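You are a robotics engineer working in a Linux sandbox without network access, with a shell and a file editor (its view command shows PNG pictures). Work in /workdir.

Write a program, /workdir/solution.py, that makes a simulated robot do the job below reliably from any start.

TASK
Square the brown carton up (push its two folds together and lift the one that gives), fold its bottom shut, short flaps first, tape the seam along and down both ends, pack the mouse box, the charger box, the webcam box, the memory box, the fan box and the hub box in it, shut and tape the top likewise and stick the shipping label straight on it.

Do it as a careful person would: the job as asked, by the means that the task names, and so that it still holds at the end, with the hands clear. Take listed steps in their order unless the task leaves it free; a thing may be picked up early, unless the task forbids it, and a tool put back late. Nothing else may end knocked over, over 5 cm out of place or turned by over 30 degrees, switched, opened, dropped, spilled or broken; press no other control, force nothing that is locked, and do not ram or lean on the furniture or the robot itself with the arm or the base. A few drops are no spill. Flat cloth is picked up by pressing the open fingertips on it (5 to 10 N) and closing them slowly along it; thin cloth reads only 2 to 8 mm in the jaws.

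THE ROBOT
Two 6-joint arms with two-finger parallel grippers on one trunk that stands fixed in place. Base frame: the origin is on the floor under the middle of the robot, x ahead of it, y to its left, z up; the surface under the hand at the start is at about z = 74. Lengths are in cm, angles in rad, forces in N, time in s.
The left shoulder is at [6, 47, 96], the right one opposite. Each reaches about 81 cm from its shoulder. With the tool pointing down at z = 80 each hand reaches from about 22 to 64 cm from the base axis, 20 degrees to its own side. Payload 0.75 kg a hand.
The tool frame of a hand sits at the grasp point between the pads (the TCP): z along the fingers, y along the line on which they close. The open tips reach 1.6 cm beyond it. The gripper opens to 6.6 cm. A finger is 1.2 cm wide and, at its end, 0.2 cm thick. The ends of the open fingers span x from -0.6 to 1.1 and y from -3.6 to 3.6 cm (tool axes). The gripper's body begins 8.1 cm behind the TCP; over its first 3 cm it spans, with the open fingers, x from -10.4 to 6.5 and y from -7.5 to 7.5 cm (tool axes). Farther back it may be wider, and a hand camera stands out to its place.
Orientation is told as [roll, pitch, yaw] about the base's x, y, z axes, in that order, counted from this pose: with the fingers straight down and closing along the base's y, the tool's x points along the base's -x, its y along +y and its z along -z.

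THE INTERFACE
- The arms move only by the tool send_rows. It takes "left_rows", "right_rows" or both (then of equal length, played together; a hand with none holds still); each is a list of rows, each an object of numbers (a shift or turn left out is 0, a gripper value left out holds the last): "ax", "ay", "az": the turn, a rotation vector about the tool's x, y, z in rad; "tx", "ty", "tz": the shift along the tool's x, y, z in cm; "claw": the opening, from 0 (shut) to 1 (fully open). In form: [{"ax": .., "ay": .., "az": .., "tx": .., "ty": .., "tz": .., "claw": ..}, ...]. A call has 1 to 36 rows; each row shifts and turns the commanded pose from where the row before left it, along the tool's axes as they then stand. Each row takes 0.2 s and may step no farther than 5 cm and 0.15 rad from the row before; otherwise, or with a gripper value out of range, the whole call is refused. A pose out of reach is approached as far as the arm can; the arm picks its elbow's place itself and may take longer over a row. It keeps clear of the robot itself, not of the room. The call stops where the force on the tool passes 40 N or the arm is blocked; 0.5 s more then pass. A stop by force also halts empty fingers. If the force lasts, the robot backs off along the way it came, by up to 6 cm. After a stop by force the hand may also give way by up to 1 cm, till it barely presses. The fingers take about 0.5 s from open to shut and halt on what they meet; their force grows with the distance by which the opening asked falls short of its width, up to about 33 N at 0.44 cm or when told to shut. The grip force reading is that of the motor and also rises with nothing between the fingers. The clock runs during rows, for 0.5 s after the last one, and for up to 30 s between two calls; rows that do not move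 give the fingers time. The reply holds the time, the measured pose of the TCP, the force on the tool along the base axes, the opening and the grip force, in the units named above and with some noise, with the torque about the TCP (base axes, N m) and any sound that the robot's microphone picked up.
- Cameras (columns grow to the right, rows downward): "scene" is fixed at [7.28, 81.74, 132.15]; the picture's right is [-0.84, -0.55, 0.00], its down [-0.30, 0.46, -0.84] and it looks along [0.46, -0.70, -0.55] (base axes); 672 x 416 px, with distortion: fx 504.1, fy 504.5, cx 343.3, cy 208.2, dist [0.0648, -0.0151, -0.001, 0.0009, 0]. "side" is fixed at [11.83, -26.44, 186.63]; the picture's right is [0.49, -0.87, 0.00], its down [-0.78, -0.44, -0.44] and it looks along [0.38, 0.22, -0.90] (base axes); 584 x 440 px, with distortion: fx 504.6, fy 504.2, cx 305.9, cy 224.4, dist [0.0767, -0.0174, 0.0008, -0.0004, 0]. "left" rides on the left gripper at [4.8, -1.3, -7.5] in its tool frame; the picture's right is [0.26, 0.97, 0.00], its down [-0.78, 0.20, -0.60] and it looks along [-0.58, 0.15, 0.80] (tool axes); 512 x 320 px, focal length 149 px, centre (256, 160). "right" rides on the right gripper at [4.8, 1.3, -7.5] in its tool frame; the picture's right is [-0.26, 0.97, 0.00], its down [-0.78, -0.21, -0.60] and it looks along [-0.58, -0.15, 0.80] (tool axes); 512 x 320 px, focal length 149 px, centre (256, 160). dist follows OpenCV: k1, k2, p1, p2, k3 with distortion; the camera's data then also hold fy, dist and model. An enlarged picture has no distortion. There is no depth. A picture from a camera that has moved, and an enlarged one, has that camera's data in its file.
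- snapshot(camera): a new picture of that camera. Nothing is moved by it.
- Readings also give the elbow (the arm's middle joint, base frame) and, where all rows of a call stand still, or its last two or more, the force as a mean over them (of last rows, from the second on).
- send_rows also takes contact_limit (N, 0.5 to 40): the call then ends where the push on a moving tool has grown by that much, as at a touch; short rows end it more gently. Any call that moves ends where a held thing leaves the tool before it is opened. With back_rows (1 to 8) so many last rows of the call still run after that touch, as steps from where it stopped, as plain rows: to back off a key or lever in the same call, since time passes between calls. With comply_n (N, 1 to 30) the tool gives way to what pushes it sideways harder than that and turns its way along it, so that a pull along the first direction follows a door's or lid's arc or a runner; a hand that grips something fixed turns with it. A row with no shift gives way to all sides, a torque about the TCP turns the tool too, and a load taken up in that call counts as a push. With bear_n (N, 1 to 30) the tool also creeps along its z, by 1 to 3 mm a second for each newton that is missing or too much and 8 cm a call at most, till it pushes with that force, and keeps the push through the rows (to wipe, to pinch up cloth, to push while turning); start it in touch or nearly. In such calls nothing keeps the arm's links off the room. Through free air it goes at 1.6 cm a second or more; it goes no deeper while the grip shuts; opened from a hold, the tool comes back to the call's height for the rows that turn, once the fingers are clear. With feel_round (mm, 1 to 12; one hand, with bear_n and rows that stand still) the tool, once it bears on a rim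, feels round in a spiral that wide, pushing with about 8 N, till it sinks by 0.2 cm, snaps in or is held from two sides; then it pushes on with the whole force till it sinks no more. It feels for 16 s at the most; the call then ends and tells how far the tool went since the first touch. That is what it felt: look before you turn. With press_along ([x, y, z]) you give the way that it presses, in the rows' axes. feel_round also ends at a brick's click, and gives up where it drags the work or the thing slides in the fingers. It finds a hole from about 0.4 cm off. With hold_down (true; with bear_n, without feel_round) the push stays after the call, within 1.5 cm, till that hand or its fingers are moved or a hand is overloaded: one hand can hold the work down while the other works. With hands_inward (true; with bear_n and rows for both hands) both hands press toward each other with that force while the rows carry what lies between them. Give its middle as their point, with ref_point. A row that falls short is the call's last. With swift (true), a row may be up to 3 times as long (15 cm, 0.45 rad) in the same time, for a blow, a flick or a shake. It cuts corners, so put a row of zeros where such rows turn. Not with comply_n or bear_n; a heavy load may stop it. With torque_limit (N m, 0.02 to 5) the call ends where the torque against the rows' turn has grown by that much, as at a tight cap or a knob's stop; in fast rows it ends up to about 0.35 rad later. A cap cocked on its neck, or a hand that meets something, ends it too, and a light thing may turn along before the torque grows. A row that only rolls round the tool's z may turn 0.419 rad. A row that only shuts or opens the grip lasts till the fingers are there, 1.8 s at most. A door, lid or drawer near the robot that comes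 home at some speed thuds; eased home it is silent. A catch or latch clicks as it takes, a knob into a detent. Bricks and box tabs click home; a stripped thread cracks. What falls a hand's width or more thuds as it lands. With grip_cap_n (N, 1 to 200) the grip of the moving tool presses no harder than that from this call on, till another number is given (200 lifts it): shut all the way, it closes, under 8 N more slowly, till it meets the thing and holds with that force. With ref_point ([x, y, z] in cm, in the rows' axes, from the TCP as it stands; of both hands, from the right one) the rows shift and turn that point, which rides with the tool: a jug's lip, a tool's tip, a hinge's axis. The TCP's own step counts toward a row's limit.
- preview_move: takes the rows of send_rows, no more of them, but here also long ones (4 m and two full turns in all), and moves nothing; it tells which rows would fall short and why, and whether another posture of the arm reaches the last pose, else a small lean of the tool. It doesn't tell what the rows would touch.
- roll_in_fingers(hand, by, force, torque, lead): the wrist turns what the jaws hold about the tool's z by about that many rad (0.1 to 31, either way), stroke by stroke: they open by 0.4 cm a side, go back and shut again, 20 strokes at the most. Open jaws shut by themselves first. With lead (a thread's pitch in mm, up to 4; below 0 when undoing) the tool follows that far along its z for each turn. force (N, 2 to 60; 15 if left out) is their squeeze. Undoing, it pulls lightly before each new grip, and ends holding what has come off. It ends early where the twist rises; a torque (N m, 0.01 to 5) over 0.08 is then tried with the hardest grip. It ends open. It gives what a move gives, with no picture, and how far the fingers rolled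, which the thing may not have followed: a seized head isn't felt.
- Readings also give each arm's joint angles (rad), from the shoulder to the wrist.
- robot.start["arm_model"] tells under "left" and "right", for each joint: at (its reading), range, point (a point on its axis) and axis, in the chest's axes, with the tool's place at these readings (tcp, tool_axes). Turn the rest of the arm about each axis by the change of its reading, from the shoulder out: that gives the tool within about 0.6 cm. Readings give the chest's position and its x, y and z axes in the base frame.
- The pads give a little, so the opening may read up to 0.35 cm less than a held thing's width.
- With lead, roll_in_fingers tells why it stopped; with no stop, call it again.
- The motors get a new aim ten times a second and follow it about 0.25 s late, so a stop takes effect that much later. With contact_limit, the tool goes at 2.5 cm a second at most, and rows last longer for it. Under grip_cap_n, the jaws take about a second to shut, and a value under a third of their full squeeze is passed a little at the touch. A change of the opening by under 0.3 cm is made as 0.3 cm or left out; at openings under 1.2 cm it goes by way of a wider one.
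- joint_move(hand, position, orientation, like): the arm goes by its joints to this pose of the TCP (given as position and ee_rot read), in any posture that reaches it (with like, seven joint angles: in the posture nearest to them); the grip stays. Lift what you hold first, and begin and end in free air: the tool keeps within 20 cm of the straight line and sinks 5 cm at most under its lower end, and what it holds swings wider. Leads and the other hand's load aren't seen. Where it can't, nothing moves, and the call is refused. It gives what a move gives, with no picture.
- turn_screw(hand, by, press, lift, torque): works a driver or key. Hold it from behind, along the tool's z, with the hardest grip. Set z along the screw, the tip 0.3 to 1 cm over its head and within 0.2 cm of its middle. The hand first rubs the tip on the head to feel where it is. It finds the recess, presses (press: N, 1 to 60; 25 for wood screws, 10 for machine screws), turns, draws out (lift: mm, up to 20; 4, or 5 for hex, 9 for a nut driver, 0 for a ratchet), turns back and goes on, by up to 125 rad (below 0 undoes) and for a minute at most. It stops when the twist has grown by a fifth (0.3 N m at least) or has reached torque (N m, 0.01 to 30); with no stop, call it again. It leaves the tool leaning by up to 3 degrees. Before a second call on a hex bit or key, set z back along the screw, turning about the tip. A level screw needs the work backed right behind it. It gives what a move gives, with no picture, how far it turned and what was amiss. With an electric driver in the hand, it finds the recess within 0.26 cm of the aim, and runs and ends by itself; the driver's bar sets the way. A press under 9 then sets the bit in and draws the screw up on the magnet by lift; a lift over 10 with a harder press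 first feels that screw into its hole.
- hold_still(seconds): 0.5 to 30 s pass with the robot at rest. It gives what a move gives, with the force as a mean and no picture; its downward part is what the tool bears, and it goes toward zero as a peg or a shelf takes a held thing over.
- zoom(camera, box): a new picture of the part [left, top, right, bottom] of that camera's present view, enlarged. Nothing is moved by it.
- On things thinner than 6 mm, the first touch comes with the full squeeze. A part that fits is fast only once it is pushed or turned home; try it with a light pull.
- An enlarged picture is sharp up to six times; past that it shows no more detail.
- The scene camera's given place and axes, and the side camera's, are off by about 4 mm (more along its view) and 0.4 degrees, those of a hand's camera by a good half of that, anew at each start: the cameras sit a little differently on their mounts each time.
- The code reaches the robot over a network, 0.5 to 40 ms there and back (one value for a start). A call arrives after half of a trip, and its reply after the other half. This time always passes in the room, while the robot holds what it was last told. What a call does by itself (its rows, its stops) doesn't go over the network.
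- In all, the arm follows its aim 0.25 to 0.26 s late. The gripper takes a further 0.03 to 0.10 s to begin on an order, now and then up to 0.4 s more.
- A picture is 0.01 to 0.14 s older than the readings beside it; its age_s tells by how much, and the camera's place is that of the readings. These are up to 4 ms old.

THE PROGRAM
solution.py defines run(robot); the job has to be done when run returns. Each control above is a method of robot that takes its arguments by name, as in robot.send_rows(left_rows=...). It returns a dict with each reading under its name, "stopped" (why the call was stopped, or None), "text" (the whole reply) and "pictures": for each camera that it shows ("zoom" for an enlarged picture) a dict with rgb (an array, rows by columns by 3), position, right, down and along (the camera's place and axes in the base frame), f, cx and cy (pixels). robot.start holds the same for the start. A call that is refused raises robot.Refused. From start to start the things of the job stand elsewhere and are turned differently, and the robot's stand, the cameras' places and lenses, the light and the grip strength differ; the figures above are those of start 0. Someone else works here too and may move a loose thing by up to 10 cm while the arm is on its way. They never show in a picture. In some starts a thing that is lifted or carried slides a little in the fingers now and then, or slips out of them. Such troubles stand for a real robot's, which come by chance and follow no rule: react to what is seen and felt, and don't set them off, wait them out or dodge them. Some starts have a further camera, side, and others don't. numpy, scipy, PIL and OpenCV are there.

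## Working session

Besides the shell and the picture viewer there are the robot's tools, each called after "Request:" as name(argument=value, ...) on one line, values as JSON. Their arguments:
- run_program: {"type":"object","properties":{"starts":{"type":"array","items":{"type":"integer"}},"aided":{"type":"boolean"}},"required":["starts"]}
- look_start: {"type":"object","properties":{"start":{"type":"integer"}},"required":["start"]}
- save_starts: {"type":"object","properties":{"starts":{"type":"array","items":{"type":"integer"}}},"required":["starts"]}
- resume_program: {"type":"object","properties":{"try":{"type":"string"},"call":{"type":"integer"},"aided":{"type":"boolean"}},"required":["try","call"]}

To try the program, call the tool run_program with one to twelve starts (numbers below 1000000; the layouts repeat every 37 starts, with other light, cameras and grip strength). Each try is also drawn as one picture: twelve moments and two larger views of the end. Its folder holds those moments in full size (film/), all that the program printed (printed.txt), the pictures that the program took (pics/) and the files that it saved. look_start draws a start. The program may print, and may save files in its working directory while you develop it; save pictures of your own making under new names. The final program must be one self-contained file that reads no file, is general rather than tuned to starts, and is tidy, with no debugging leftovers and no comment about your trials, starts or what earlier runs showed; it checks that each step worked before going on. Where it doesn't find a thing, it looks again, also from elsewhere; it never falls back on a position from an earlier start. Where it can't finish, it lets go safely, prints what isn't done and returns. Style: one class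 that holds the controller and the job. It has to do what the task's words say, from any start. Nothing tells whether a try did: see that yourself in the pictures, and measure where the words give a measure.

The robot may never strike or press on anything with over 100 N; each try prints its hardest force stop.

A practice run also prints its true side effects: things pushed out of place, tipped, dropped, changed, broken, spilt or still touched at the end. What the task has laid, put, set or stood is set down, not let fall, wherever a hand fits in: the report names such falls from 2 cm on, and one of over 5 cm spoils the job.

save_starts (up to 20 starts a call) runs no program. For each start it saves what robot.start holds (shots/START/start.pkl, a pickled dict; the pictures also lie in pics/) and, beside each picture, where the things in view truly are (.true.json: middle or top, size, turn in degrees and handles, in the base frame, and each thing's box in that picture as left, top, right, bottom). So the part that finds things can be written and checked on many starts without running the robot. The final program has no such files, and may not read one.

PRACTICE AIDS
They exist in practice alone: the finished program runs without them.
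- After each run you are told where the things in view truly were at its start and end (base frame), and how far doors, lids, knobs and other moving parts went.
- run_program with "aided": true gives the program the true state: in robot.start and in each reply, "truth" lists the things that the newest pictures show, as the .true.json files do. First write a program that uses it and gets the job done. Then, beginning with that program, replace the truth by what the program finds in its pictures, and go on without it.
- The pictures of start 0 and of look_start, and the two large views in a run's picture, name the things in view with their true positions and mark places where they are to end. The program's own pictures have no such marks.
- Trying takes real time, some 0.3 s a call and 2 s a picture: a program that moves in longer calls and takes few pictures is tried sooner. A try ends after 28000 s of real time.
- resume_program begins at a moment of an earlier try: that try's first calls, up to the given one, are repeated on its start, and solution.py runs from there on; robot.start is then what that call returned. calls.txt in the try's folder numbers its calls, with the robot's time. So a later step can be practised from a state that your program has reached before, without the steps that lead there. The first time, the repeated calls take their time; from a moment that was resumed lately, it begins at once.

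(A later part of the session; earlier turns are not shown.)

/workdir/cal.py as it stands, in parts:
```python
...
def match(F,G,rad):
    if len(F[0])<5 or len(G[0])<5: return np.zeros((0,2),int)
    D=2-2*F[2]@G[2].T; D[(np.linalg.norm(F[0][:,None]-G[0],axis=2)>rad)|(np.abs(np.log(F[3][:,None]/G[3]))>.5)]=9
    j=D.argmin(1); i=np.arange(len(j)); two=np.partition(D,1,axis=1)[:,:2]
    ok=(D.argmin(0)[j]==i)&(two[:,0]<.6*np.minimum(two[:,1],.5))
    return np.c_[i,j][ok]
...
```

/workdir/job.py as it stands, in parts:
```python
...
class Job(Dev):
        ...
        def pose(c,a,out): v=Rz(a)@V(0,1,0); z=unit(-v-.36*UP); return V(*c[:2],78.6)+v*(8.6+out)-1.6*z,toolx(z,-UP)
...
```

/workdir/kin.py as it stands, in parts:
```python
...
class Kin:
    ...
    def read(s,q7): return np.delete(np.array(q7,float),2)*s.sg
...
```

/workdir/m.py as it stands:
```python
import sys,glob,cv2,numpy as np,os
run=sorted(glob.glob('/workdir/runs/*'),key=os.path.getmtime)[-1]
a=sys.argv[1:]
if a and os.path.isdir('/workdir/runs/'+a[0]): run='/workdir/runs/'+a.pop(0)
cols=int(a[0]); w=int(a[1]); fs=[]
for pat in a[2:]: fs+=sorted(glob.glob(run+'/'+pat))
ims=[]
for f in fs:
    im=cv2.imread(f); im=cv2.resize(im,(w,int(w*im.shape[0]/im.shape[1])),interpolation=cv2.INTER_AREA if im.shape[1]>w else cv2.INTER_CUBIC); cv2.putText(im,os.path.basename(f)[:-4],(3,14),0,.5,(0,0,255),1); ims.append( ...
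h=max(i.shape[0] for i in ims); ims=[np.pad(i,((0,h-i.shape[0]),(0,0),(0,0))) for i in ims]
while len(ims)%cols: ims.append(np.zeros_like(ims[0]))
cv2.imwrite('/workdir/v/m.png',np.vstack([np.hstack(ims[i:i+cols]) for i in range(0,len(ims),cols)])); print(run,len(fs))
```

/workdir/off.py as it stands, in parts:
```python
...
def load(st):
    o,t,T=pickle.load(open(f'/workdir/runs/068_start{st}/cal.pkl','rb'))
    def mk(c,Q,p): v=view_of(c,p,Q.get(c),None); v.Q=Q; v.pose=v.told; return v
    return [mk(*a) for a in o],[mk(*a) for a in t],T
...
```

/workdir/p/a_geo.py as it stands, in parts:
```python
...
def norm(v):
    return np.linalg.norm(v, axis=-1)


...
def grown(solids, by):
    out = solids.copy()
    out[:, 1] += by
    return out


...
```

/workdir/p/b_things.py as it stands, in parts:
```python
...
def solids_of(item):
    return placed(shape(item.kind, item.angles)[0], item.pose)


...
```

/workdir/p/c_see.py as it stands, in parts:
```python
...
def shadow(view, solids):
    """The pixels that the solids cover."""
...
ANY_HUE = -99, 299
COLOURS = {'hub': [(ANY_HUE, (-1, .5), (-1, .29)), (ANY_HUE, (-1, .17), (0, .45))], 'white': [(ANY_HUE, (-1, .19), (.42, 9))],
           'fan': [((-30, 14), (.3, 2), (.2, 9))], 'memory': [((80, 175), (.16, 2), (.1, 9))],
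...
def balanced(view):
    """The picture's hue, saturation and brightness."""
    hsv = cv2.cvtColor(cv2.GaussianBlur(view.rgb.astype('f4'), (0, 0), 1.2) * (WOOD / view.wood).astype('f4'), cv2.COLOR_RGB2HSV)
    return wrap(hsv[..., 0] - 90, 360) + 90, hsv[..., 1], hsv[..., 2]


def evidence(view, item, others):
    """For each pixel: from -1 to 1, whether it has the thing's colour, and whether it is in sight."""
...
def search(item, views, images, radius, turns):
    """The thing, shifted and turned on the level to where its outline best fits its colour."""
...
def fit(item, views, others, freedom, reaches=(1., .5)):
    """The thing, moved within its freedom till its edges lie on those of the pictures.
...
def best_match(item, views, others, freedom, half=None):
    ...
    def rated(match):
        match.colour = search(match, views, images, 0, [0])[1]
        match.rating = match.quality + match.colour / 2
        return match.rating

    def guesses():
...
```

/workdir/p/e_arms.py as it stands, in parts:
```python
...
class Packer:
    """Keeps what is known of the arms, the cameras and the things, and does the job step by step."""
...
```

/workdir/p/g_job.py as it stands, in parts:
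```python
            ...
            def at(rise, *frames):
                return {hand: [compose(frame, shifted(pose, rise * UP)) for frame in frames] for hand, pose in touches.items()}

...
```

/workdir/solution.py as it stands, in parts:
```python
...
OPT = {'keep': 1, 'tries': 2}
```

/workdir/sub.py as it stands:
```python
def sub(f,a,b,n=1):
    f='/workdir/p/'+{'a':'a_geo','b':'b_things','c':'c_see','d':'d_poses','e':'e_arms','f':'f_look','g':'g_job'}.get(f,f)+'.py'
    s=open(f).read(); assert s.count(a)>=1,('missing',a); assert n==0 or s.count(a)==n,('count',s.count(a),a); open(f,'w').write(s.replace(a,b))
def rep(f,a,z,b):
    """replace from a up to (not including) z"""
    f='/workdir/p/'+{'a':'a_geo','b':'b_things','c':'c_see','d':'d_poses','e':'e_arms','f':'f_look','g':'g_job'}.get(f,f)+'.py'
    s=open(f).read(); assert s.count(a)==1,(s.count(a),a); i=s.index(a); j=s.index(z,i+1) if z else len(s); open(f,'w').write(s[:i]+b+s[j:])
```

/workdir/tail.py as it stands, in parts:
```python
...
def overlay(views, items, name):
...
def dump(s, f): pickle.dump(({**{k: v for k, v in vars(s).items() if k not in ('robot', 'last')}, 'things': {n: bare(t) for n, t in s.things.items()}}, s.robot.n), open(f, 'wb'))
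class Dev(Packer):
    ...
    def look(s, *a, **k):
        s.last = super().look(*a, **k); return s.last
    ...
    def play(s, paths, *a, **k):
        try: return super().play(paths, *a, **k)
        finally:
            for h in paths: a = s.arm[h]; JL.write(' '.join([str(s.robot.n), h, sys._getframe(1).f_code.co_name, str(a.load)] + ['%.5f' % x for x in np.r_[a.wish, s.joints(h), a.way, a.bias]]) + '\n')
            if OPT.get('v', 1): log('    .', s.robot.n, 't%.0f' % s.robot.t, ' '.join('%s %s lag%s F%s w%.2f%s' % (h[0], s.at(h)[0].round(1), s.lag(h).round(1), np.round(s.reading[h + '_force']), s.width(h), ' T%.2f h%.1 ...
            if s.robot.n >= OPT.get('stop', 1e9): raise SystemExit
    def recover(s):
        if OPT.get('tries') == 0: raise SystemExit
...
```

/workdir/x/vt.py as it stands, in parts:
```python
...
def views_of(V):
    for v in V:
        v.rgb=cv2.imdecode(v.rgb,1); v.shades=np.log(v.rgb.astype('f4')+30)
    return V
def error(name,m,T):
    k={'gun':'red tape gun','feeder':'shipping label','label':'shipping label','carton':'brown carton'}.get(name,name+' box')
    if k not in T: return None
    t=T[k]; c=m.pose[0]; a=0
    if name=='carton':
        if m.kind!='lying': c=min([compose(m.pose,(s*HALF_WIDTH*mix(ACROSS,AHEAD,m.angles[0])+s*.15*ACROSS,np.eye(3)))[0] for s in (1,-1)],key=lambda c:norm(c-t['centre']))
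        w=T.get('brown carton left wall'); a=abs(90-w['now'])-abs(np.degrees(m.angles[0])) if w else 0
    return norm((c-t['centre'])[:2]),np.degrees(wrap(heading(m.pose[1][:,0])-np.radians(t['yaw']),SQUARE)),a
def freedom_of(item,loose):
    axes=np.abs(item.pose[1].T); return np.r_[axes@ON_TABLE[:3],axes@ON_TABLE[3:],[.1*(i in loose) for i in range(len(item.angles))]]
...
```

```bash
cd /workdir && cat off.py; cat > x/h2.py <<'E'
from off import *
from x.vt import views_of,error,freedom_of
f=sys.argv[1]
name,item,V,a,others,T=pickle.load(open(f,'rb')); V=views_of(V)
images=[evidence(v,item,others) for v in V]
fr=freedom_of(item,())
little=np.radians(np.arange(-16,17,4))
for g in item, search(item,V,images,2.5,little)[0]:
    m=fit(g,V,others,fr); print(g.pose[0],m.pose[0],m.quality,search(m,V,images,0,[0])[1],[round(search(m,[v],[i],0,[0])[1],2) for v,i in zip(V,images)],error(name,m,T), m.doubt)
cv2.imwrite('v/m.png',np.hstack([cv2.resize(((i[...,0]+1)*127).astype('u1'),(430,330)) for i in images]))
E
./px h2 runs/086_start6/f0361_hub.pkl; ./px h2 runs/086_start6/f0357_hub.pkl;  ./px h2 runs/086_start6/f0361_hub.pkl >/dev/null; ls runs/08[3-6]*/f*_*.pkl | wc -l
```

```text
"""offline helpers: load parts, captured views"""
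import pickle,sys,time,glob
exec(''.join(open(f).read() for f in sorted(glob.glob('/workdir/p/[abc]_*.py'))))
np.set_printoptions(precision=2,suppress=True,linewidth=170)
STARTS=[0,1,2,3,4,7,15,19,23,29,33,36]
def load(st):
    o,t,T=pickle.load(open(f'/workdir/runs/068_start{st}/cal.pkl','rb'))
    def mk(c,Q,p): v=view_of(c,p,Q.get(c),None); v.Q=Q; v.pose=v.told; return v
    return [mk(*a) for a in o],[mk(*a) for a in t],T
def hide(views,E):
    for v in views:
        v.pose=camera_pose(v,E[v.camera]); v.hidden=np.vstack([PLATFORM]+[grown(arm_solids(h,v.Q[h],E[h],6.6),.3) for h in HANDS])
def true_things(T):
    out={}
    for n in BOXES:
        t=T[n+' box']; out[n]=thing(n,t['centre'],np.radians(t['yaw']+90*(t['size'][1]>t['size'][0])))
    if 'red tape gun' in T: t=T['red tape gun']; out['gun']=thing('gun',t['centre'],np.radians(t['yaw']))
    t=T['shipping label']; out['feeder']=thing('feeder',t['centre'],np.radians(t['yaw']+90))
    y=np.radians(T['brown carton inside']['yaw']); c=vec(*T['brown carton left wall']['centre'])+3*mix(AHEAD,ACROSS,y)
    out['carton']=thing('lying',at_height(T.get('brown carton',{'centre':c})['centre'],74),y,(np.radians(88),0,0,0,0))
    return out
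def draw(v,items,w=None,hidden=False):
    im=v.rgb[...,::-1].copy()
    if hidden: im[shadow(v,v.hidden)]//=2
    for it in items:
        e=world_edges(it); m=edge_marks(v,e,solids_of(it),.5)
        if m:
            for a,b in project(v,e[m.index]): cv2.line(im,tuple((a*16).astype(int).tolist()),tuple((b*16).astype(int).tolist()),(255,0,255),1,cv2.LINE_AA,4)
    return cv2.resize(im,(w,int(w*.7)),interpolation=cv2.INTER_AREA) if w else im
def sheet(ims,cols):
    while len(ims)%cols: ims.append(ims[0]*0)
    cv2.imwrite('/workdir/v/m.png',np.vstack([np.hstack(ims[i:i+cols]) for i in range(0,len(ims),cols)]))
def wood(V,Ts=()):
    G=grid(vec(50,0,TABLE),17,60,2).reshape(-1,3); W={}
    for v in V: px=project(v,G); W.setdefault(v.camera,[]).append(sample(v.rgb,px[None])[0][within(v,px)&~crossed(v.pose[0],G,v.hidden)])
    for v in list(V)+list(Ts): v.wood=np.median(np.vstack(W[v.camera]),0)
NONE=np.zeros((0,5,3))
def survey(V):
    I={}; oth=lambda:np.vstack([NONE]+[solids_of(i) for i in I.values()])
    I['carton']=best_match(thing('lying',(40,8,74),-np.pi/2,(np.radians(88),0,0,0,0)),V,oth(),np.r_[ON_TABLE,np.zeros(5)],np.radians(np.arange(-60,61,8)),(22,25))
    I['gun']=best_match(thing('gun',(44,-32,76.9)),V,oth(),ON_TABLE,ALL_ROUND,(20,28))
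    I['feeder']=best_match(thing('feeder',(52,-46,81.5)),V,oth(),ON_TABLE,HALF_ROUND,(26,24))
    for n in ('mouse','webcam','memory','fan','charger','hub'): I[n]=best_match(thing(n,(50,22,74+BOXES[n][2]/2)),V,oth(),ON_TABLE,HALF_ROUND,(28,46))
    return I
def errs(I,T):
    s=''
    for n,t in true_things(T).items():
        i=I[n]; d=i.pose[0]-t.pose[0]; a=np.degrees(wrap(heading(i.pose[1][:,0])-heading(t.pose[1][:,0]),np.pi if n in BOXES else 2*np.pi))
        s+=' %s %.1f %.1f %.0f q%.0f c%.0f|'%(n[:3],d[0],d[1],a,100*i.quality,100*getattr(i,'colour',0))
    return s
def kept(pat):
    f=sorted(glob.glob('/workdir/runs/'+pat))[0]; name,item,V,a,others,T=pickle.load(open(f,'rb'))
    for v in V: v.rgb=cv2.imdecode(v.rgb,1); v.shades=np.log(v.rgb.astype('f4')+30)
    return name,item,V,a,others,T
[49.21 59.19 75.2 ] [49.2  59.21 75.2 ] 1.0 0.09664227882419264 [np.float64(0.3), np.float64(-0.17), np.float64(0.14)] (np.float64(0.4404005805707664), np.float64(-0.13143567761833713), 0) [0.03 0.02 0.   0.   0.   0.01]
[49.71 57.19 75.2 ] [49.94 57.31 75.2 ] 0.9972428645078426 0.2798673137209177 [np.float64(0.26), np.float64(0.04), np.float64(0.39)] (np.float64(2.380173576699491), np.float64(-0.3478978082282901), 0) [0.03 0.02 0.   0.   0.   0.01]
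[49.22 59.2  75.2 ] [49.21 59.18 75.2 ] 1.0 0.5628395703453455 [np.float64(0.54), np.float64(0.45)] (np.float64(0.46057473803058174), np.float64(-0.022586143868162385), 0) [0.03 0.02 0.   0.   0.   0.01]
[49.22 59.2  75.2 ] [49.21 59.18 75.2 ] 0.9942648905426563 0.5630277633111671 [np.float64(0.54), np.float64(0.45)] (np.float64(0.4613159100156927), np.float64(-0.06190979797100538), 0) [0.03 0.02 0.   0.   0.   0.01]
991
```

View /workdir/v/m.png

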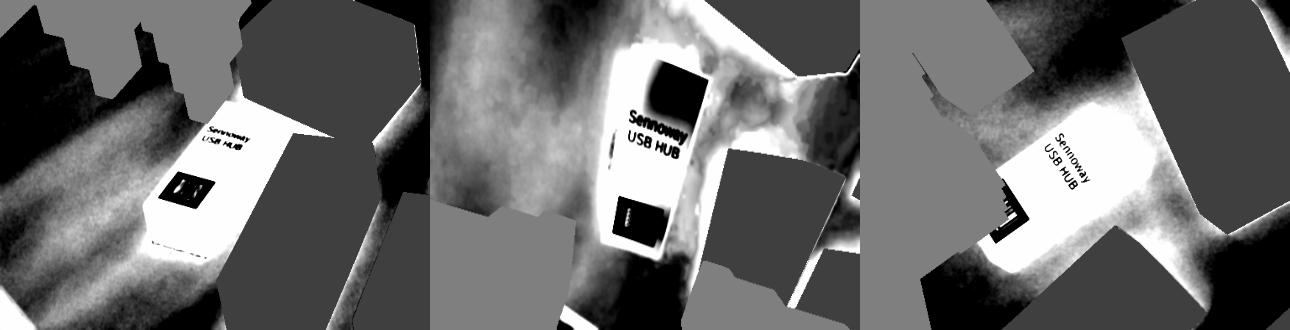

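```bash
cd /workdir && cat > x/h3.py <<'E'
from off import *
from x.vt import views_of,error,freedom_of
IN=[];OUT=[]
for f in sorted(glob.glob('runs/08[3-6]*/f*_hub.pkl')):
    name,item,V,a,others,T=pickle.load(open(f,'rb'))
    if len(V)>8: continue
    V=views_of(V)
    m=fit(item,V,others,freedom_of(item,()))
    e=error(name,m,T)
    if e is None or e[0]>.7 or m.pose[0][2]>75.5: continue
    for v in V:
        hsv=np.dstack(balanced(v)); ok=~shadow(v,np.vstack([v.hidden,grown(others,.2)]))
        s=solids_of(m); i=shadow(v,grown(s,-.15))&~shadow(v,grown(s,-.7))&ok; o=shadow(v,grown(s,1.))&~shadow(v,grown(s,.2))&ok
        for L,k in (IN,i),(OUT,o):
            p=hsv[k]
            if len(p)>50: L.append(p[np.random.choice(len(p),400)])
IN,OUT=np.vstack(IN),np.vstack(OUT); pickle.dump((IN,OUT),open('v/hub.pkl','wb')); print(len(IN),len(OUT))
vb=[0,.08,.12,.16,.2,.24,.29,.35,.45,.6,2]; sb=[0,.05,.1,.15,.2,.25,.3,.35,.4,.5,2]
np.set_printoptions(precision=0)
for nm,P in ('in',IN),('out',OUT):
    warm=(P[:,0]>-20)&(P[:,0]<70)
    print(nm,'warm rows v, cols s'); print((1000*np.histogram2d(P[warm,2],P[warm,1],[vb,sb])[0]/len(P)).round().astype(int))
    print(nm,'cold'); print((1000*np.histogram2d(P[~warm,2],P[~warm,1],[vb,sb])[0]/len(P)).round().astype(int))
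E
./px h3
```

```text
55200 55600
in warm rows v, cols s
[[ 0  2  6  9  2  3  4  3  4  0]
 [ 4 12 31 30 23 13  5  2  2  0]
 [ 6 31 13 38 39 10  5  8  2  0]
 [13 15 21 18 12  2  1  2  0  0]
 [ 7  4  2  3  3  1  0  0  0  0]
 [ 6  2  1  1  1  0  1  0  0  0]
 [ 5  2  1  1  0  0  0  0  0  0]
 [ 4  2  0  0  0  0  0  0  0  0]
 [ 5  5  0  0  0  0  0  0  0  0]
 [13 17  1  0  0  0  0  0  0  0]]
in cold
[[ 0  0  0  0  0  0  0  0  0  0]
 [ 6  6  3  1  1  0  0  0  0  0]
 [14 32 17  3  0  0  0  0  0  0]
 [51 45 31  1  0  0  0  0  0  0]
 [37 56 20  0  0  0  0  0  0  0]
 [21 19  3  0  0  0  0  0  0  0]
 [14  7  1  0  0  0  0  0  0  0]
 [15  8  1  0  0  0  0  0  0  0]
 [32  9  0  0  0  0  0  0  0  0]
 [53  8  0  0  0  0  0  0  0  0]]
out warm rows v, cols s
[[  0   0   0   0   0   0   0   0   0   0]
 [  0   0   0   1   0   0   1   0   0   0]
 [  0   1   1   1   0   1   4   1   1   0]
 [  0   0   1   1   1   2   2   2   1   0]
 [  0   0   1   0   1   3   7   8   3   0]
 [  0   1   1   2   3   8  25  34   8   0]
 [  0   2   4   6  11  13  62  77  15   0]
 [  1   4   2  19  20  28 140 187  24   0]
 [  0  25   2  24  22  13  47  55   2   0]
 [  0  18   1   0   0   0   2   1   0   0]]
out cold
[[ 0  0  0  0  0  0  0  0  0  0]
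 [ 0  0  0  0  0  0  0  0  0  0]
 [ 0  0  0  0  0  0  0  0  0  0]
 [ 0  0  0  0  0  0  0  0  0  0]
 [ 0  0  0  0  0  0  0  0  0  0]
 [ 0  0  0  0  0  0  0  0  0  0]
 [ 1  0  0  0  0  0  0  0  0  0]
 [ 7  1  0  0  0  0  0  0  0  0]
 [14  2  0  0  0  0  0  0  0  0]
 [17  0  0  0  0  0  0  0  0  0]]
```

```bash
cd /workdir && python3 - <<'E'
from sub import *
sub('c',"(ANY_HUE, (-1, .5), (-1, .29))","(ANY_HUE, (-1, .5), (-1, .21))")
sub('c',"""        match.rating = match.quality + match.colour / 2
        return match.rating
""","""        match.rating = match.quality + match.colour / 2
        return match.rating + .06 * (half is None and norm(match.pose[0] - item.pose[0]) < .7)
""")
E
./px h2 runs/086_start6/f0361_hub.pkl; ./px vt '08[3-6]*' hub | tail -30; nproc
```

```text
[49.21 59.19 75.2 ] [49.2  59.21 75.2 ] 1.0 0.42511632674536975 [np.float64(0.57), np.float64(-0.03), np.float64(0.57)] (np.float64(0.4404005805707664), np.float64(-0.13143567761833713), 0) [0.03 0.02 0.   0.   0.   0.01]
[49.71 59.19 75.2 ] [49.18 59.21 75.2 ] 0.9964771407878877 0.42632353087807795 [np.float64(0.57), np.float64(-0.04), np.float64(0.59)] (np.float64(0.4295308263709252), np.float64(-0.11423034354359529), 0) [0.03 0.02 0.   0.   0.   0.01]
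083_start0/f0204_hub BAD q0.75 c0.19 [ 45.5 -15.4   0. ] 
083_start0/f0269_hub BAD q0.78 c0.06 [ 46.5 -15.    0. ] 
083_start8/f0399_hub good q1.00 c0.29 [ 0.2 -0.2  0. ] 
085_start9/f0388_hub good q0.98 c0.32 [0.5 0.1 0. ] 
086_start9/f0396_hub good q0.97 c0.29 [0.4 0.5 0. ] 
68 good 66.0 6s
2
```

```bash
cd /workdir && ./sl 086_start9 17 v | cut -c1-190 | head -60; ls runs/086_start9 | tail -30 | tr '\n' ' '
```

```text
STEP 17 stick the label on call 714 t 1012 real 719
 . 715 t1016 r [37.8 -32.8 89.] lag[0.2 -0.2 -0.3] F[-0. -1. 3.] w2.97 travel:1034 approach:1043 hover:1125
 718 spot feeder feeder [47.03 -32.5 81.5] yaw 6.0 q0.91 c0.80 moved 0.1 | err [-0.27 0.3 0.] 0.0 | hover:1126 stick_label:1808
 . 719 t1018 r [38.9 -32.8 82.2] lag[0.4 -0.1 -0.1] F[-3. -2. 3.] w2.97 stick_label:1810
 . 720 t1019 r [38.5 -32.6 82.1] lag[-0. 0. -0.2] F[2. 2. -4.] w2.97 settle:942 stick_label:1811
 . 721 t1020 r [41.7 -32.2 82.] lag[0.2 0.1 -0.3] F[-3. -2. 2.] w2.97 stick_label:1812
 . 722 t1021 r [41.4 -32.4 82.] lag[-0.1 -0.1 -0.3] F[2. 3. -5.] w2.97 settle:942 stick_label:1813
 . 723 t1022 r [41.5 -32.2 82.3] lag[-0. 0.1 -0.] F[3. 2. -5.] w2.97 settle:942 stick_label:1813
 . 724 t1024 r [41.8 -32.2 83.5] lag[0.3 0.1 1.2] F[-1. -1. 9.] w0.00 grip:914 stick_label:1814
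 . 725 t1029 r [45.6 -32. 95.3] lag[0.1 -0.1 -0.] F[1. -0. -3.] w0.00 stick_label:1815
 727 spot carton crate [38.56 -1.42 79.2] yaw -2.3 [-0. 90. 90. 87. 87.] q0.91 c0.69 moved 0.0 | err [-0.2 0.33 0.] -0.3 frb=90 frt=88 leb=90 let=90 lew=90 rit=90 | stick_label:1816
 . 728 t1034 r [36.3 -4.7 95.1] lag[0.2 -0.1 -0.1] F[0. 1. 1.] w0.00 stick_label:1817
 . 729 t1035 r [36.1 -4.6 94.9] lag[0. -0. -0.3] F[-2. -10. 1.] w0.00 settle:942 stick_label:1818
 . 730 t1036 r [36.1 -4.6 94.6] lag[-0. -0. -0.5] F[3. 9. -1.] w0.00 settle:942 stick_label:1818
 . 731 t1037 r [36.1 -4.6 95.] lag[0. -0. -0.2] F[1. -1. -4.] w0.00 settle:942 stick_label:1818
 . 732 t1040 r [33.8 -4.6 87.] lag[0.1 -0.1 -0.2] F[1. 1. 2.] w0.00 stick_label:1819
 . 733 t1042 r [33.7 -4.6 86.8] lag[0.1 -0.1 -0.4] F[0. -2. 2.] w1.29 grip:914 stick_label:1820
 . 734 t1045 r [28.9 -4.4 94.9] lag[0.2 -0.1 -0.3] F[1. 0. -4.] w1.29 stick_label:1821
 . 735 t1049 r [43. -6. 90.5] lag[0.4 -0.3 -0.4] F[3. 6. -1.] w3.99 travel:1034 approach:1043 stick_label:1824
 . 736 t1050 r [43.1 -6.2 86.8] lag[0.5 -0.5 -0.2] F[1. 1. 2.] w3.99 stick_label:1825
 . 739 t1067 r [33. -5.4 86.6] lag[0.4 -0.2 -0.4] F[0. -1. -4.] w3.99 stick_label:1826
 . 740 t1068 r [32.9 -5.4 92.6] lag[0.2 -0.2 -0.3] F[1. -0. -4.] w3.99 stick_label:1827
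 . 741 t1073 r [28.6 -54. 106.4] lag[0.2 -0.2 -0.1] F[4. -0. 2.] w3.99 travel:1034 park:1047 stick_label:1828
 743 spot carton crate [39.06 -0.53 79.2] yaw -3.3 [-0. 90. 90. 87. 87.] q0.91 c0.63 moved 1.0 | err [-0.24 0.33 0.] -0.3 bat=88 frb=90 frt=88 let=90 rib=90 rit=90 riw=90 | check_label:1832 
 745 MISS label label [37.39 -4.36 84.55] yaw -3.6 q0.64 c-0.07 moved 1.5 | err [-6.91 4.64 0.25] -20.6 | check_label:1835 stick_label:1829
ERROR 17 745 RuntimeError('the label does not lie straight on the carton') ['stick_label:1829', 'check_label:1837']
RECOVER 745
 . 746 t1076 l [28.3 54.3 107.3] lag[0.1 -0.2 0.6] F[-0. 1. 0.] w2.01 grip:914 release:922 recover:1874
 . 747 t1077 l [28.5 53.9 114.7] lag[0.1 -0.4 0.] F[-4. -0. -4.] w2.01 back_off:1862 recover:1875 recover:2007
 . 748 t1079 l [28.9 53.7 122.7] lag[0.1 -0.5 0.1] F[-4. -1. -7.] w2.01 back_off:1862 recover:1876 recover:2007
 . 749 t1081 r [28.5 -54. 106.3] lag[0.1 -0.1 -0.2] F[5. -1. 1.] w6.00 grip:914 release:922 recover:1874
 . 750 t1083 r [28.5 -53.9 114.3] lag[0.1 -0. -0.2] F[-3. 1. -4.] w6.00 back_off:1862 recover:1875 recover:2007
 . 751 t1085 r [28.6 -53.8 122.4] lag[0.2 0. -0.1] F[-4. 0. -6.] w6.00 back_off:1862 recover:1876 recover:2007
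 . 752 t1087 l [28.5 54. 106.8] lag[0.3 -0.5 0.2] F[5. 1. 3.] w2.01 travel:1034 park:1047 recover:1877
 . 753 t1089 r [28.5 -53.9 106.4] lag[0.2 -0.1 -0.1] F[4. -2. 2.] w6.00 travel:1034 park:1047 recover:1877
 755 spot carton crate [39.06 -0.55 79.2] yaw -3.3 [-0. 91. 88. 87. 88.] q0.90 c0.63 moved 0.0 | err [-0.25 0.31 0.] -0.3 | recover:1879 recover:2007 <genexpr>:1894
 757 spot gun gun [52.27 -19.79 76.9] yaw 0.9 q0.96 c0.47 moved 0.0 | | recover:1879 recover:2007 <genexpr>:1894
 759 MISS feeder feeder [49.24 -30.01 81.5] yaw 5.2 q0.46 c0.18 moved 3.3 | err [4.94 -21.01 -2.8] -11.8 | recover:1879 recover:2007 <genexpr>:1894
 761 MISS feeder feeder [46.39 -14.98 81.5] yaw -70.8 q0.53 c0.26 moved 17.5 | err [2.09 -5.98 -2.8] 2.2 | recover:1879 recover:2007 <genexpr>:1894
 . 770 t1099 l [49. 35.3 101.7] lag[0.2 -0.4 -0.1] F[1. 1. 2.] w2.01 travel:1034 look_around:1080 recover:1879
 . 773 t1107 l [36.4 6.8 95.2] lag[0.1 -0.4 -0.1] F[-7. 12. -2.] w2.01 travel:1034 look_around:1080 recover:1879
 . 776 t1113 l [31.8 32.5 102.4] lag[0.2 -0.3 0.1] F[2. -5. 1.] w2.01 travel:1034 look_around:1080 recover:1879
 . 779 t1119 l [45.4 2.1 105.1] lag[0. -0.5 -0.2] F[-5. 13. -2.] w2.01 travel:1034 look_around:1080 recover:1879
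 . 782 t1125 l [44. 34.8 94.7] lag[0.4 -0.4 -0.1] F[8. -1. 0.] w2.01 travel:1034 look_around:1080 recover:1879
 . 785 t1133 l [33.2 1.1 96.4] lag[0.5 0.1 -0.2] F[-0. 1. 2.] w2.01 travel:1034 look_around:1080 recover:1879
 . 788 t1140 l [29.3 54.7 107.3] lag[1.1 0.2 0.7] F[5. 1. 3.] w2.01 travel:1034 park:1047 look_around:1083
 . 791 t1146 r [49.7 -36.9 101.8] lag[0.4 -0.2 -0.2] F[0. 1. 1.] w6.00 travel:1034 look_around:1080 recover:1879
 . 794 t1154 r [36.6 -6.5 94.9] lag[0.5 -0.1 -0.2] F[-4. -6. -1.] w6.00 travel:1034 look_around:1080 recover:1879
 . 797 t1161 r [31. -33. 101.2] lag[0.2 -0.2 -0.3] F[1. 5. 1.] w6.00 travel:1034 look_around:1080 recover:1879
 . 800 t1166 r [45.8 -2.2 104.6] lag[0.5 -0.1 -0.4] F[-6. -11. -4.] w6.00 travel:1034 look_around:1080 recover:1879
 . 803 t1172 r [44.4 -34.8 94.8] lag[0.4 -0.3 -0.3] F[8. 0. 0.] w6.00 travel:1034 look_around:1080 recover:1879
 . 806 t1180 r [33.2 -2.5 96.5] lag[0.3 -0.1 -0.3] F[1. -1. 1.] w6.00 travel:1034 look_around:1080 recover:1879
 . 809 t1187 r [28.6 -54.2 106.2] lag[0.2 -0.3 -0.3] F[4. -1. 1.] w6.00 travel:1034 park:1047 look_around:1083
 809 MISS feeder feeder [75.09 20.85 81.5] yaw -64.9 q0.47 c0.27 moved 60.3 | err [30.79 29.85 -2.8] 8.1 | recover:1879 recover:2007 <genexpr>:1894
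ERROR rec 809 RuntimeError('the feeder is not to be seen') ['recover:1879', 'find:1113']
RECOVER 809
 . 810 t1192 l [29. 54.7 107.4] lag[0.8 0.2 0.7] F[2. 2. 0.] w3.99 grip:914 release:922 recover:1874
 . 811 t1194 l [29.5 54.2 115.1] lag[1. -0.1 0.5] F[-4. -0. -4.] w3.99 back_off:1862 recover:1875 recover:2007
 . 812 t1196 l [29.9 53.9 123.1] lag[1.1 -0.2 0.5] F[-4. -0. -6.] w3.99 back_off:1862 recover:1876 recover:2007
 . 813 t1197 r [28.4 -54.2 106.2] lag[0. -0.4 -0.3] F[2. -1. -0.] w6.60 grip:914 release:922 recover:1874
f0887_feeder.jpg f0887_feeder.pkl f0889_feeder.jpg f0889_feeder.pkl f0937_feeder.pkl film film.png joints.txt log.txt pics printed.txt s0.pkl s1.pkl s10.pkl s11.pkl s12.pkl s13.pkl s14.pkl s15.pkl s16.pkl s17.pkl s2.pkl s3.pkl s4.pkl s5.pkl s6.pkl s7.pkl s8.pkl s9.pkl solution.py 
```

```bash
cd /workdir && python3 m.py 086_start9 1 1100 f0718_feeder.jpg f0727_carton.jpg f0743_carton.jpg f0745_label.jpg; for r in 083_start8 086_start19; do ./sl $r 17 v | cut -c1-120 | sed -n '2,16p;22,26p'; done
```

```text
/workdir/runs/086_start9 4
 . 682 t976 r [43.8 -41.6 89.6] lag[0.1 0. 0.3] F[-0. -0. 2.] w2.96 travel:1001 approach:1010 hover:1096
 685 spot feeder feeder [53.15 -42.32 81.5] yaw 0.1 q0.90 c0.75 moved 0.0 | err [-0.35 0.18 0.] 0.1 | hover:1097 stick_l
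 . 686 t977 r [44.9 -41.5 82.8] lag[0.2 0.1 0.5] F[-4. -2. 3.] w2.96 stick_label:1721
 . 687 t978 r [44.6 -41.6 82.2] lag[-0.1 -0. -0.] F[1. 1. 3.] w2.96 settle:909 stick_label:1722
 . 688 t979 r [47.7 -41.4 82.2] lag[0.1 0.2 -0.1] F[-3. -2. 2.] w2.96 stick_label:1723
 . 689 t980 r [47.4 -41.8 82.2] lag[-0.3 -0.2 -0.1] F[0. 1. 2.] w2.96 settle:909 stick_label:1724
 . 690 t981 r [48. -41.3 82.4] lag[0.3 0.3 0.1] F[-1. -1. -4.] w2.96 settle:909 stick_label:1724
 . 691 t982 r [47.5 -41.7 82.2] lag[-0.2 -0.1 -0.1] F[1. 2. 2.] w2.96 settle:909 stick_label:1724
 . 692 t983 r [47.5 -41.8 82.5] lag[-0.2 -0.2 0.3] F[-6. 2. 11.] w0.49 grip:883 stick_label:1725
 . 693 t989 r [51.7 -41.6 95.2] lag[0. -0. -0.] F[-0. -1. -3.] w0.00 stick_label:1726
 695 spot carton crate [38.27 -5.08 79.2] yaw 0.3 [-0. 90. 90. 89. 91.] q0.82 c0.55 moved 0.0 | err [-0.14 0.17 0.] 0.3 
 . 696 t994 r [36. -8.3 95.4] lag[0. 0.1 0.2] F[1. 0. 2.] w0.00 stick_label:1728
 . 697 t995 r [36.1 -8.4 95.1] lag[0.2 -0.1 -0.1] F[2. 7. -1.] w0.00 settle:909 stick_label:1729
 . 698 t996 r [35.9 -8.2 95.2] lag[-0. 0.2 0.] F[2. 8. -2.] w0.00 settle:909 stick_label:1729
 . 699 t997 r [35.8 -8.5 95.1] lag[-0.1 -0.2 -0.1] F[2. 6. -2.] w0.00 settle:909 stick_label:1729
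 . 707 t1027 r [32.5 -8.9 87.1] lag[-0.1 0.3 0.2] F[0. -0. -4.] w3.99 stick_label:1737
 . 708 t1029 r [32.5 -8.8 92.9] lag[-0.1 0.3 -0.] F[0. 0. -4.] w3.99 stick_label:1738
 . 709 t1033 r [28.7 -53.2 107.1] lag[0.1 0.2 0.6] F[4. 0. 1.] w3.99 travel:1001 park:1014 stick_label:1739
 711 spot carton crate [38.27 -5.12 79.2] yaw 0.3 [-0. 90. 90. 89. 91.] q0.85 c0.50 moved 0.0 | err [-0.14 0.13 0.] 0.3 
 713 spot label label [38.78 -9.05 84.55] yaw 0.4 q1.00 c0.71 moved 0.5 | err [-0.22 0.15 0.05] 0.4 | check_label:1746 s
 . 737 t1038 r [35.1 -33.4 89.2] lag[-0.1 0.1 -0.1] F[0. 1. 2.] w2.96 travel:1034 approach:1043 hover:1125
 740 spot feeder feeder [43.94 -37.29 81.5] yaw -18.5 q0.89 c0.57 moved 0.0 | err [0.24 0.31 0.] 0.5 | hover:1126 stick_
 . 741 t1039 r [36.1 -33.6 82.3] lag[-0.1 0.3 0.] F[-4. -4. 3.] w2.96 stick_label:1810
 . 742 t1040 r [36.2 -33.9 82.2] lag[0. 0. -0.1] F[0. 2. 1.] w2.96 settle:942 stick_label:1811
 . 743 t1041 r [39. -34.7 82.4] lag[0. 0.1 0.1] F[-3. -3. 2.] w2.96 stick_label:1812
 . 744 t1043 r [39.3 -34.7 82.9] lag[0.3 0.1 0.6] F[-8. -1. 19.] w0.31 grip:914 stick_label:1814
 . 745 t1048 r [42.7 -36.2 95.2] lag[-0.1 -0.1 -0.1] F[-1. -0. -3.] w0.00 stick_label:1815
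 747 spot carton crate [37.76 -3.94 79.2] yaw -1.4 [-0. 90. 90. 88. 87.] q0.73 c0.52 moved 0.0 | err [0.29 0.31 0.] 0.6 
 . 748 t1053 r [35.4 -7.1 95.1] lag[0.1 0. -0.] F[1. 2. 3.] w0.00 stick_label:1817
 . 749 t1057 r [32.9 -7. 87.2] lag[0. 0.1 -0.] F[0. 2. 1.] w0.00 stick_label:1819
 . 750 t1058 r [32.8 -7. 87.] lag[-0.1 0.1 -0.2] F[0. 2. 2.] w1.29 grip:914 stick_label:1820
 . 751 t1062 r [27.8 -6.8 95.] lag[-0.1 0.2 -0.3] F[0. 0. -3.] w1.29 stick_label:1821
 . 752 t1065 r [41.9 -8. 90.6] lag[-0. 0.1 -0.3] F[4. 7. -1.] w4.02 travel:1034 approach:1043 stick_label:1824
 . 753 t1066 r [41.9 -8.1 86.9] lag[0. -0.1 -0.1] F[0. 1. 2.] w4.02 stick_label:1825
 . 756 t1083 r [31.8 -7.7 86.6] lag[-0.1 0.1 -0.3] F[-0. 1. -4.] w4.02 stick_label:1826
```

View /workdir/v/m.png

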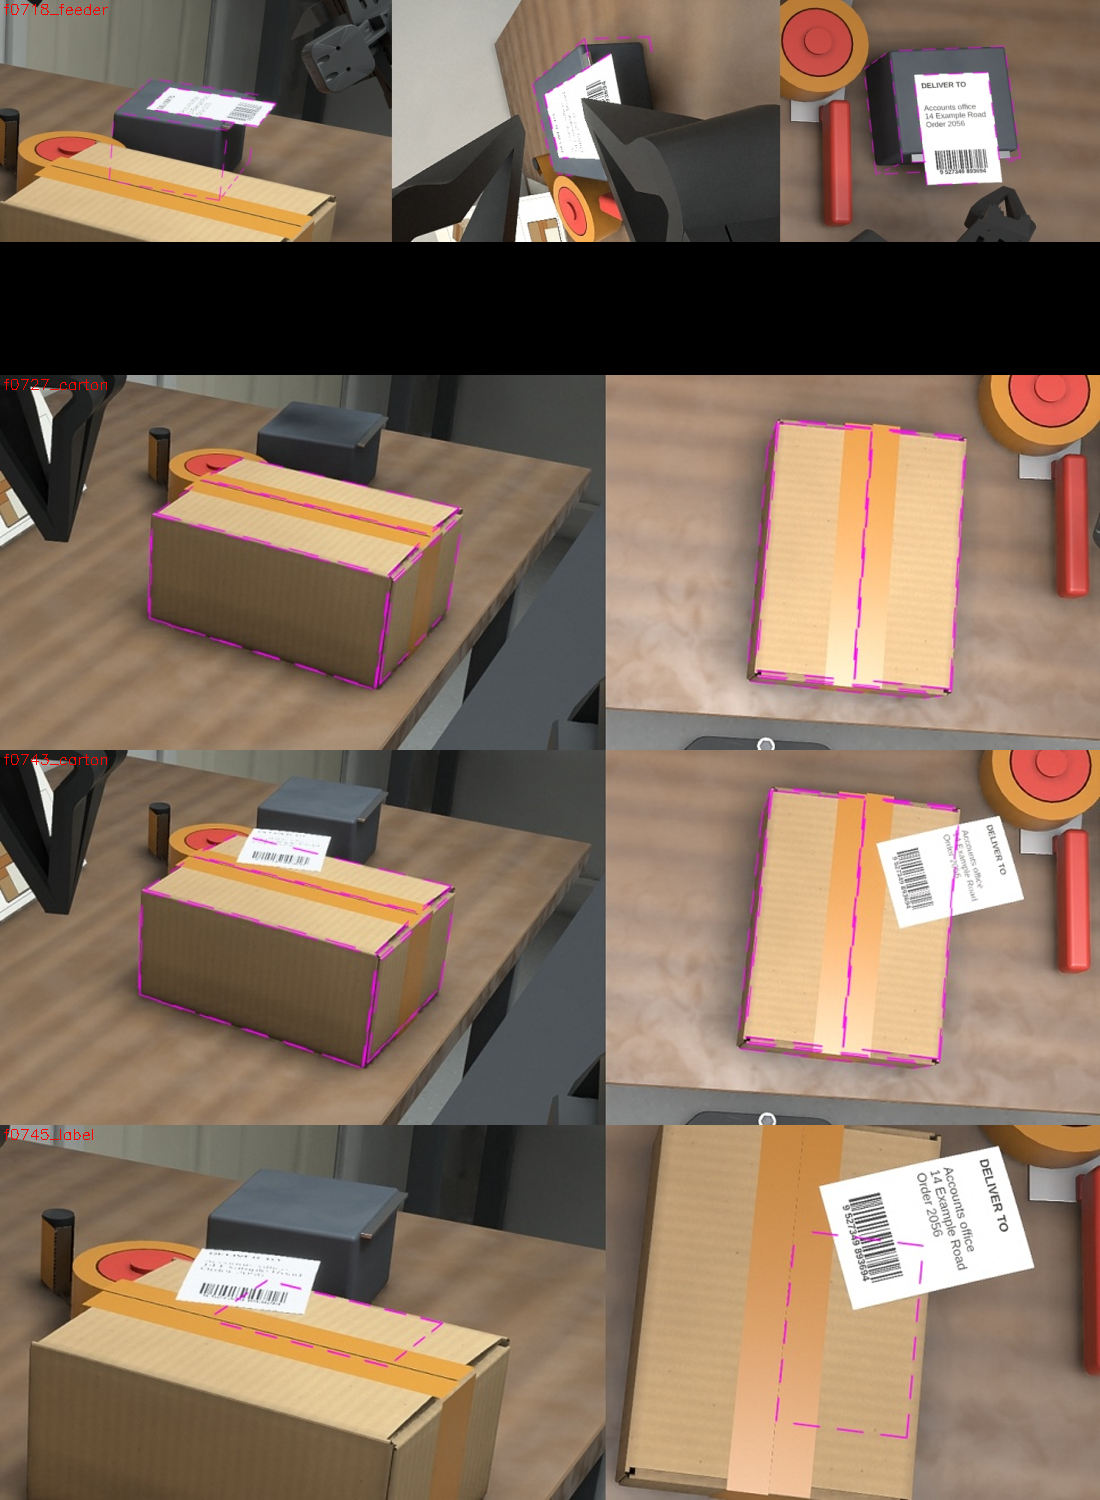

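```bash
cd /workdir && python3 - <<'E'
s=open('tail.py').read()
s=s.replace("""            if s.robot.n >= OPT.get('stop', 1e9): raise SystemExit
""","""            if OPT.get('film') and s.robot.n >= OPT['film'] and sys._getframe(1).f_code.co_name != 'settle':
                n = s.robot.n; overlay(Packer.look(s, np.mean([s.at(h)[0] for h in paths], 0), OPT.get('rad', 12)), [], 'f%04d_film' % n); s.robot.n = n
            if s.robot.n >= OPT.get('stop', 1e9): raise SystemExit
""")
open('tail.py','w').write(s)
E
./build run=086_start9 from=17 film=1 tries=0 keep=1
```

```text
resume 086_start9 call 714
```

Request:
resume_program(try="086_start9", call=714, aided=true)

```text
start 9: the program ran to its end; ended at 1075 s after 59 calls; force stops 0; side effects: none; picture: runs/087_start9/film.png
truly, at the start (base frame, cm): brown carton middle [40.9, 15.3, 74.2], turned -82.0 degrees; mouse box middle [39.3, 37.3, 75.9], turned 123.0 degrees; brown carton inside top [36.5, 14.7, 82.3], turned -82.0 degrees; charger box middle [37.7, 55.3, 75.7], turned -169.0 degrees; webcam box middle [62.6, 10.4, 76.3], turned -96.0 degrees; memory box middle [67.7, 36.6, 75.0], turned -47.0 degrees; fan box middle [51.7, 38.1, 75.2], turned -90.0 degrees; hub box middle [54.6, 57.9, 75.2], turned 49.0 degrees; shipping label middle [47.3, -32.7, 81.5], turned -85.0 degrees; brown carton back bottom flap middle [34.0, -1.8, 75.1], turned to 0.0 degrees (shut 90.0, open 0.0); brown carton back wall middle [43.1, -0.6, 75.1], turned to 178.0 degrees (shut 90.0, open 0.0); brown carton front bottom flap middle [31.9, 14.1, 74.2], turned to 0.0 degrees (shut 90.0, open 0.0); brown carton left bottom flap middle [31.9, 17.1, 74.8], turned to 0.0 degrees (shut 90.0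, open 0.0); brown carton left wall middle [40.5, 18.2, 74.8], turned to 2.0 degrees (shut 90.0, open 0.0); brown carton back top flap middle [52.1, 0.6, 75.1], turned to 0.0 degrees (shut 90.0, open 0.0); brown carton left top flap middle [49.2, 19.4, 74.8], turned to 0.0 degrees (shut 90.0, open 0.0)
truly, at the end (base frame, cm): brown carton middle [38.8, -8.9, 79.2], turned 177.0 degrees; mouse box middle [39.1, -3.9, 76.2], turned 177.0 degrees; brown carton inside top [39.3, -0.7, 74.8], turned 177.0 degrees; charger box middle [39.2, -3.4, 79.8], turned -3.0 degrees; webcam box middle [39.7, 3.9, 77.0], turned 88.0 degrees; memory box middle [33.1, -1.9, 75.7], turned -4.0 degrees; fan box middle [46.0, -5.1, 75.9], turned 85.0 degrees; hub box middle [45.5, 2.1, 75.9], turned -180.0 degrees; shipping label middle [39.3, -5.0, 84.7], turned -94.0 degrees; label feeder middle [49.9, -32.5, 77.7], turned -84.0 degrees
truly, parts that move: brown carton back bottom flap turns from 90 (shut) to 0 (open) degrees: 0 at the start, -2.6 to 90.3 on the way, 90 at the end; brown carton back wall turns from 90 (shut) to 0 (open) degrees: 178 at the start, 45 to 178 on the way, 90.5 at the end; brown carton front bottom flap turns from 90 (shut) to 0 (open) degrees: 0 at the start, -0.8 to 90.3 on the way, 90 at the end; brown carton left bottom flap turns from 90 (shut) to 0 (open) degrees: 0 at the start, 0 to 141 on the way, 89.7 at the end; brown carton left wall turns from 90 (shut) to 0 (open) degrees: 2 at the start, 2 to 135 on the way, 89.5 at the end; brown carton back top flap turns from 90 (shut) to 0 (open) degrees: 0 at the start, -149.3 to 88.6 on the way, 88.1 at the end; brown carton left top flap turns from 90 (shut) to 0 (open) degrees: 0 at the start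, 0 to 144.6 on the way, 89.6 at the end; brown carton front top flap turns from 90 (shut) to 0 (open) degrees: 0 at the start, -154.9 to 90.3 on the way, 87.6 at the end
```

```bash
cd /workdir && ./sl 087_start9 17 v | cut -c1-120 | sed -n '2,24p'; ls runs/087_start9/*film.jpg | xargs -n1 basename | tr '\n' ' '; python3 m.py 087_start9 2 800 'f072[0-9]_film.jpg' 'f073[0-4]_film.jpg'
```

```text
 . 715 t1016 r [37.8 -32.7 89.] lag[0.2 -0.1 -0.3] F[0. 1. 2.] w2.97 travel:1034 approach:1043 hover:1125
 718 spot feeder feeder [47.02 -32.5 81.5] yaw 5.9 q0.90 c0.76 moved 0.1 | err [-0.28 0.3 0.] -0.1 | hover:1126 stick_la
 . 719 t1018 r [38.9 -32.7 82.3] lag[0.4 -0.1 -0.] F[-2. -2. 2.] w2.97 stick_label:1810
 . 720 t1019 r [38.6 -32.6 82.1] lag[0. 0. -0.2] F[1. 1. -2.] w2.97 settle:942 stick_label:1811
 . 721 t1020 r [41.7 -32.3 82.] lag[0.2 0. -0.3] F[-4. -2. 2.] w2.97 stick_label:1812
 . 722 t1022 r [41.4 -32.4 81.8] lag[-0.1 -0.1 -0.5] F[3. 3. -4.] w2.97 settle:942 stick_label:1813
 . 723 t1022 r [41.4 -32.3 82.3] lag[-0.1 -0. -0.] F[2. 1. -5.] w2.97 settle:942 stick_label:1813
 . 724 t1023 r [41.6 -32.2 82.4] lag[0.1 0.1 0.1] F[-2. -1. 0.] w2.97 settle:942 stick_label:1813
 . 725 t1025 r [42. -32.1 83.4] lag[0.5 0.1 1.1] F[-6. -4. 12.] w0.00 grip:914 stick_label:1814
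 . 726 t1030 r [45.7 -32.1 95.3] lag[0.2 -0.2 0.] F[0. 0. -4.] w0.00 stick_label:1815
 728 spot carton crate [38.57 -1.42 79.2] yaw -2.3 [-0. 90. 90. 87. 87.] q0.89 c0.68 moved 0.0 | err [-0.19 0.33 0.] -0.
 . 729 t1035 r [36.4 -4.7 95.1] lag[0.3 -0.1 -0.] F[0. 1. 2.] w0.00 stick_label:1817
 . 730 t1036 r [36.1 -4.6 94.9] lag[0. -0. -0.3] F[-2. -9. 0.] w0.00 settle:942 stick_label:1818
 . 731 t1037 r [36.1 -4.6 94.8] lag[-0. -0. -0.3] F[4. 9. -1.] w0.00 settle:942 stick_label:1818
 . 732 t1038 r [36.1 -4.6 94.8] lag[0. -0. -0.4] F[3. 11. -1.] w0.00 settle:942 stick_label:1818
 . 733 t1042 r [33.8 -4.7 87.] lag[0.1 -0.2 -0.2] F[1. 2. 3.] w0.00 stick_label:1819
 . 734 t1043 r [33.6 -4.7 86.8] lag[-0. -0.2 -0.5] F[0. -0. 1.] w1.29 grip:914 stick_label:1820
 . 735 t1046 r [28.9 -4.4 94.9] lag[0.2 -0.1 -0.4] F[1. -0. -4.] w1.29 stick_label:1821
 . 736 t1050 r [43. -5.9 90.5] lag[0.3 -0.3 -0.4] F[4. 8. -1.] w3.99 travel:1034 approach:1043 stick_label:1824
 . 737 t1051 r [43.1 -5.9 86.8] lag[0.4 -0.2 -0.1] F[0. 1. 2.] w3.99 stick_label:1825
 . 740 t1069 r [32.8 -5.3 86.7] lag[0.2 -0. -0.3] F[-0. -0. -3.] w3.99 stick_label:1826
 . 741 t1070 r [32.9 -5.3 92.4] lag[0.3 -0.1 -0.5] F[-1. -1. -2.] w3.99 stick_label:1827
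 . 742 t1075 r [28.6 -53.9 106.4] lag[0.3 -0. -0.1] F[6. -1. 2.] w3.99 travel:1034 park:1047 stick_label:1828
f0715_film.jpg f0719_film.jpg f0721_film.jpg f0725_film.jpg f0726_film.jpg f0729_film.jpg f0733_film.jpg f0734_film.jpg f0735_film.jpg f0736_film.jpg f0737_film.jpg f0740_film.jpg f0741_film.jpg f0742_film.jpg /workdir/runs/087_start9 6
```

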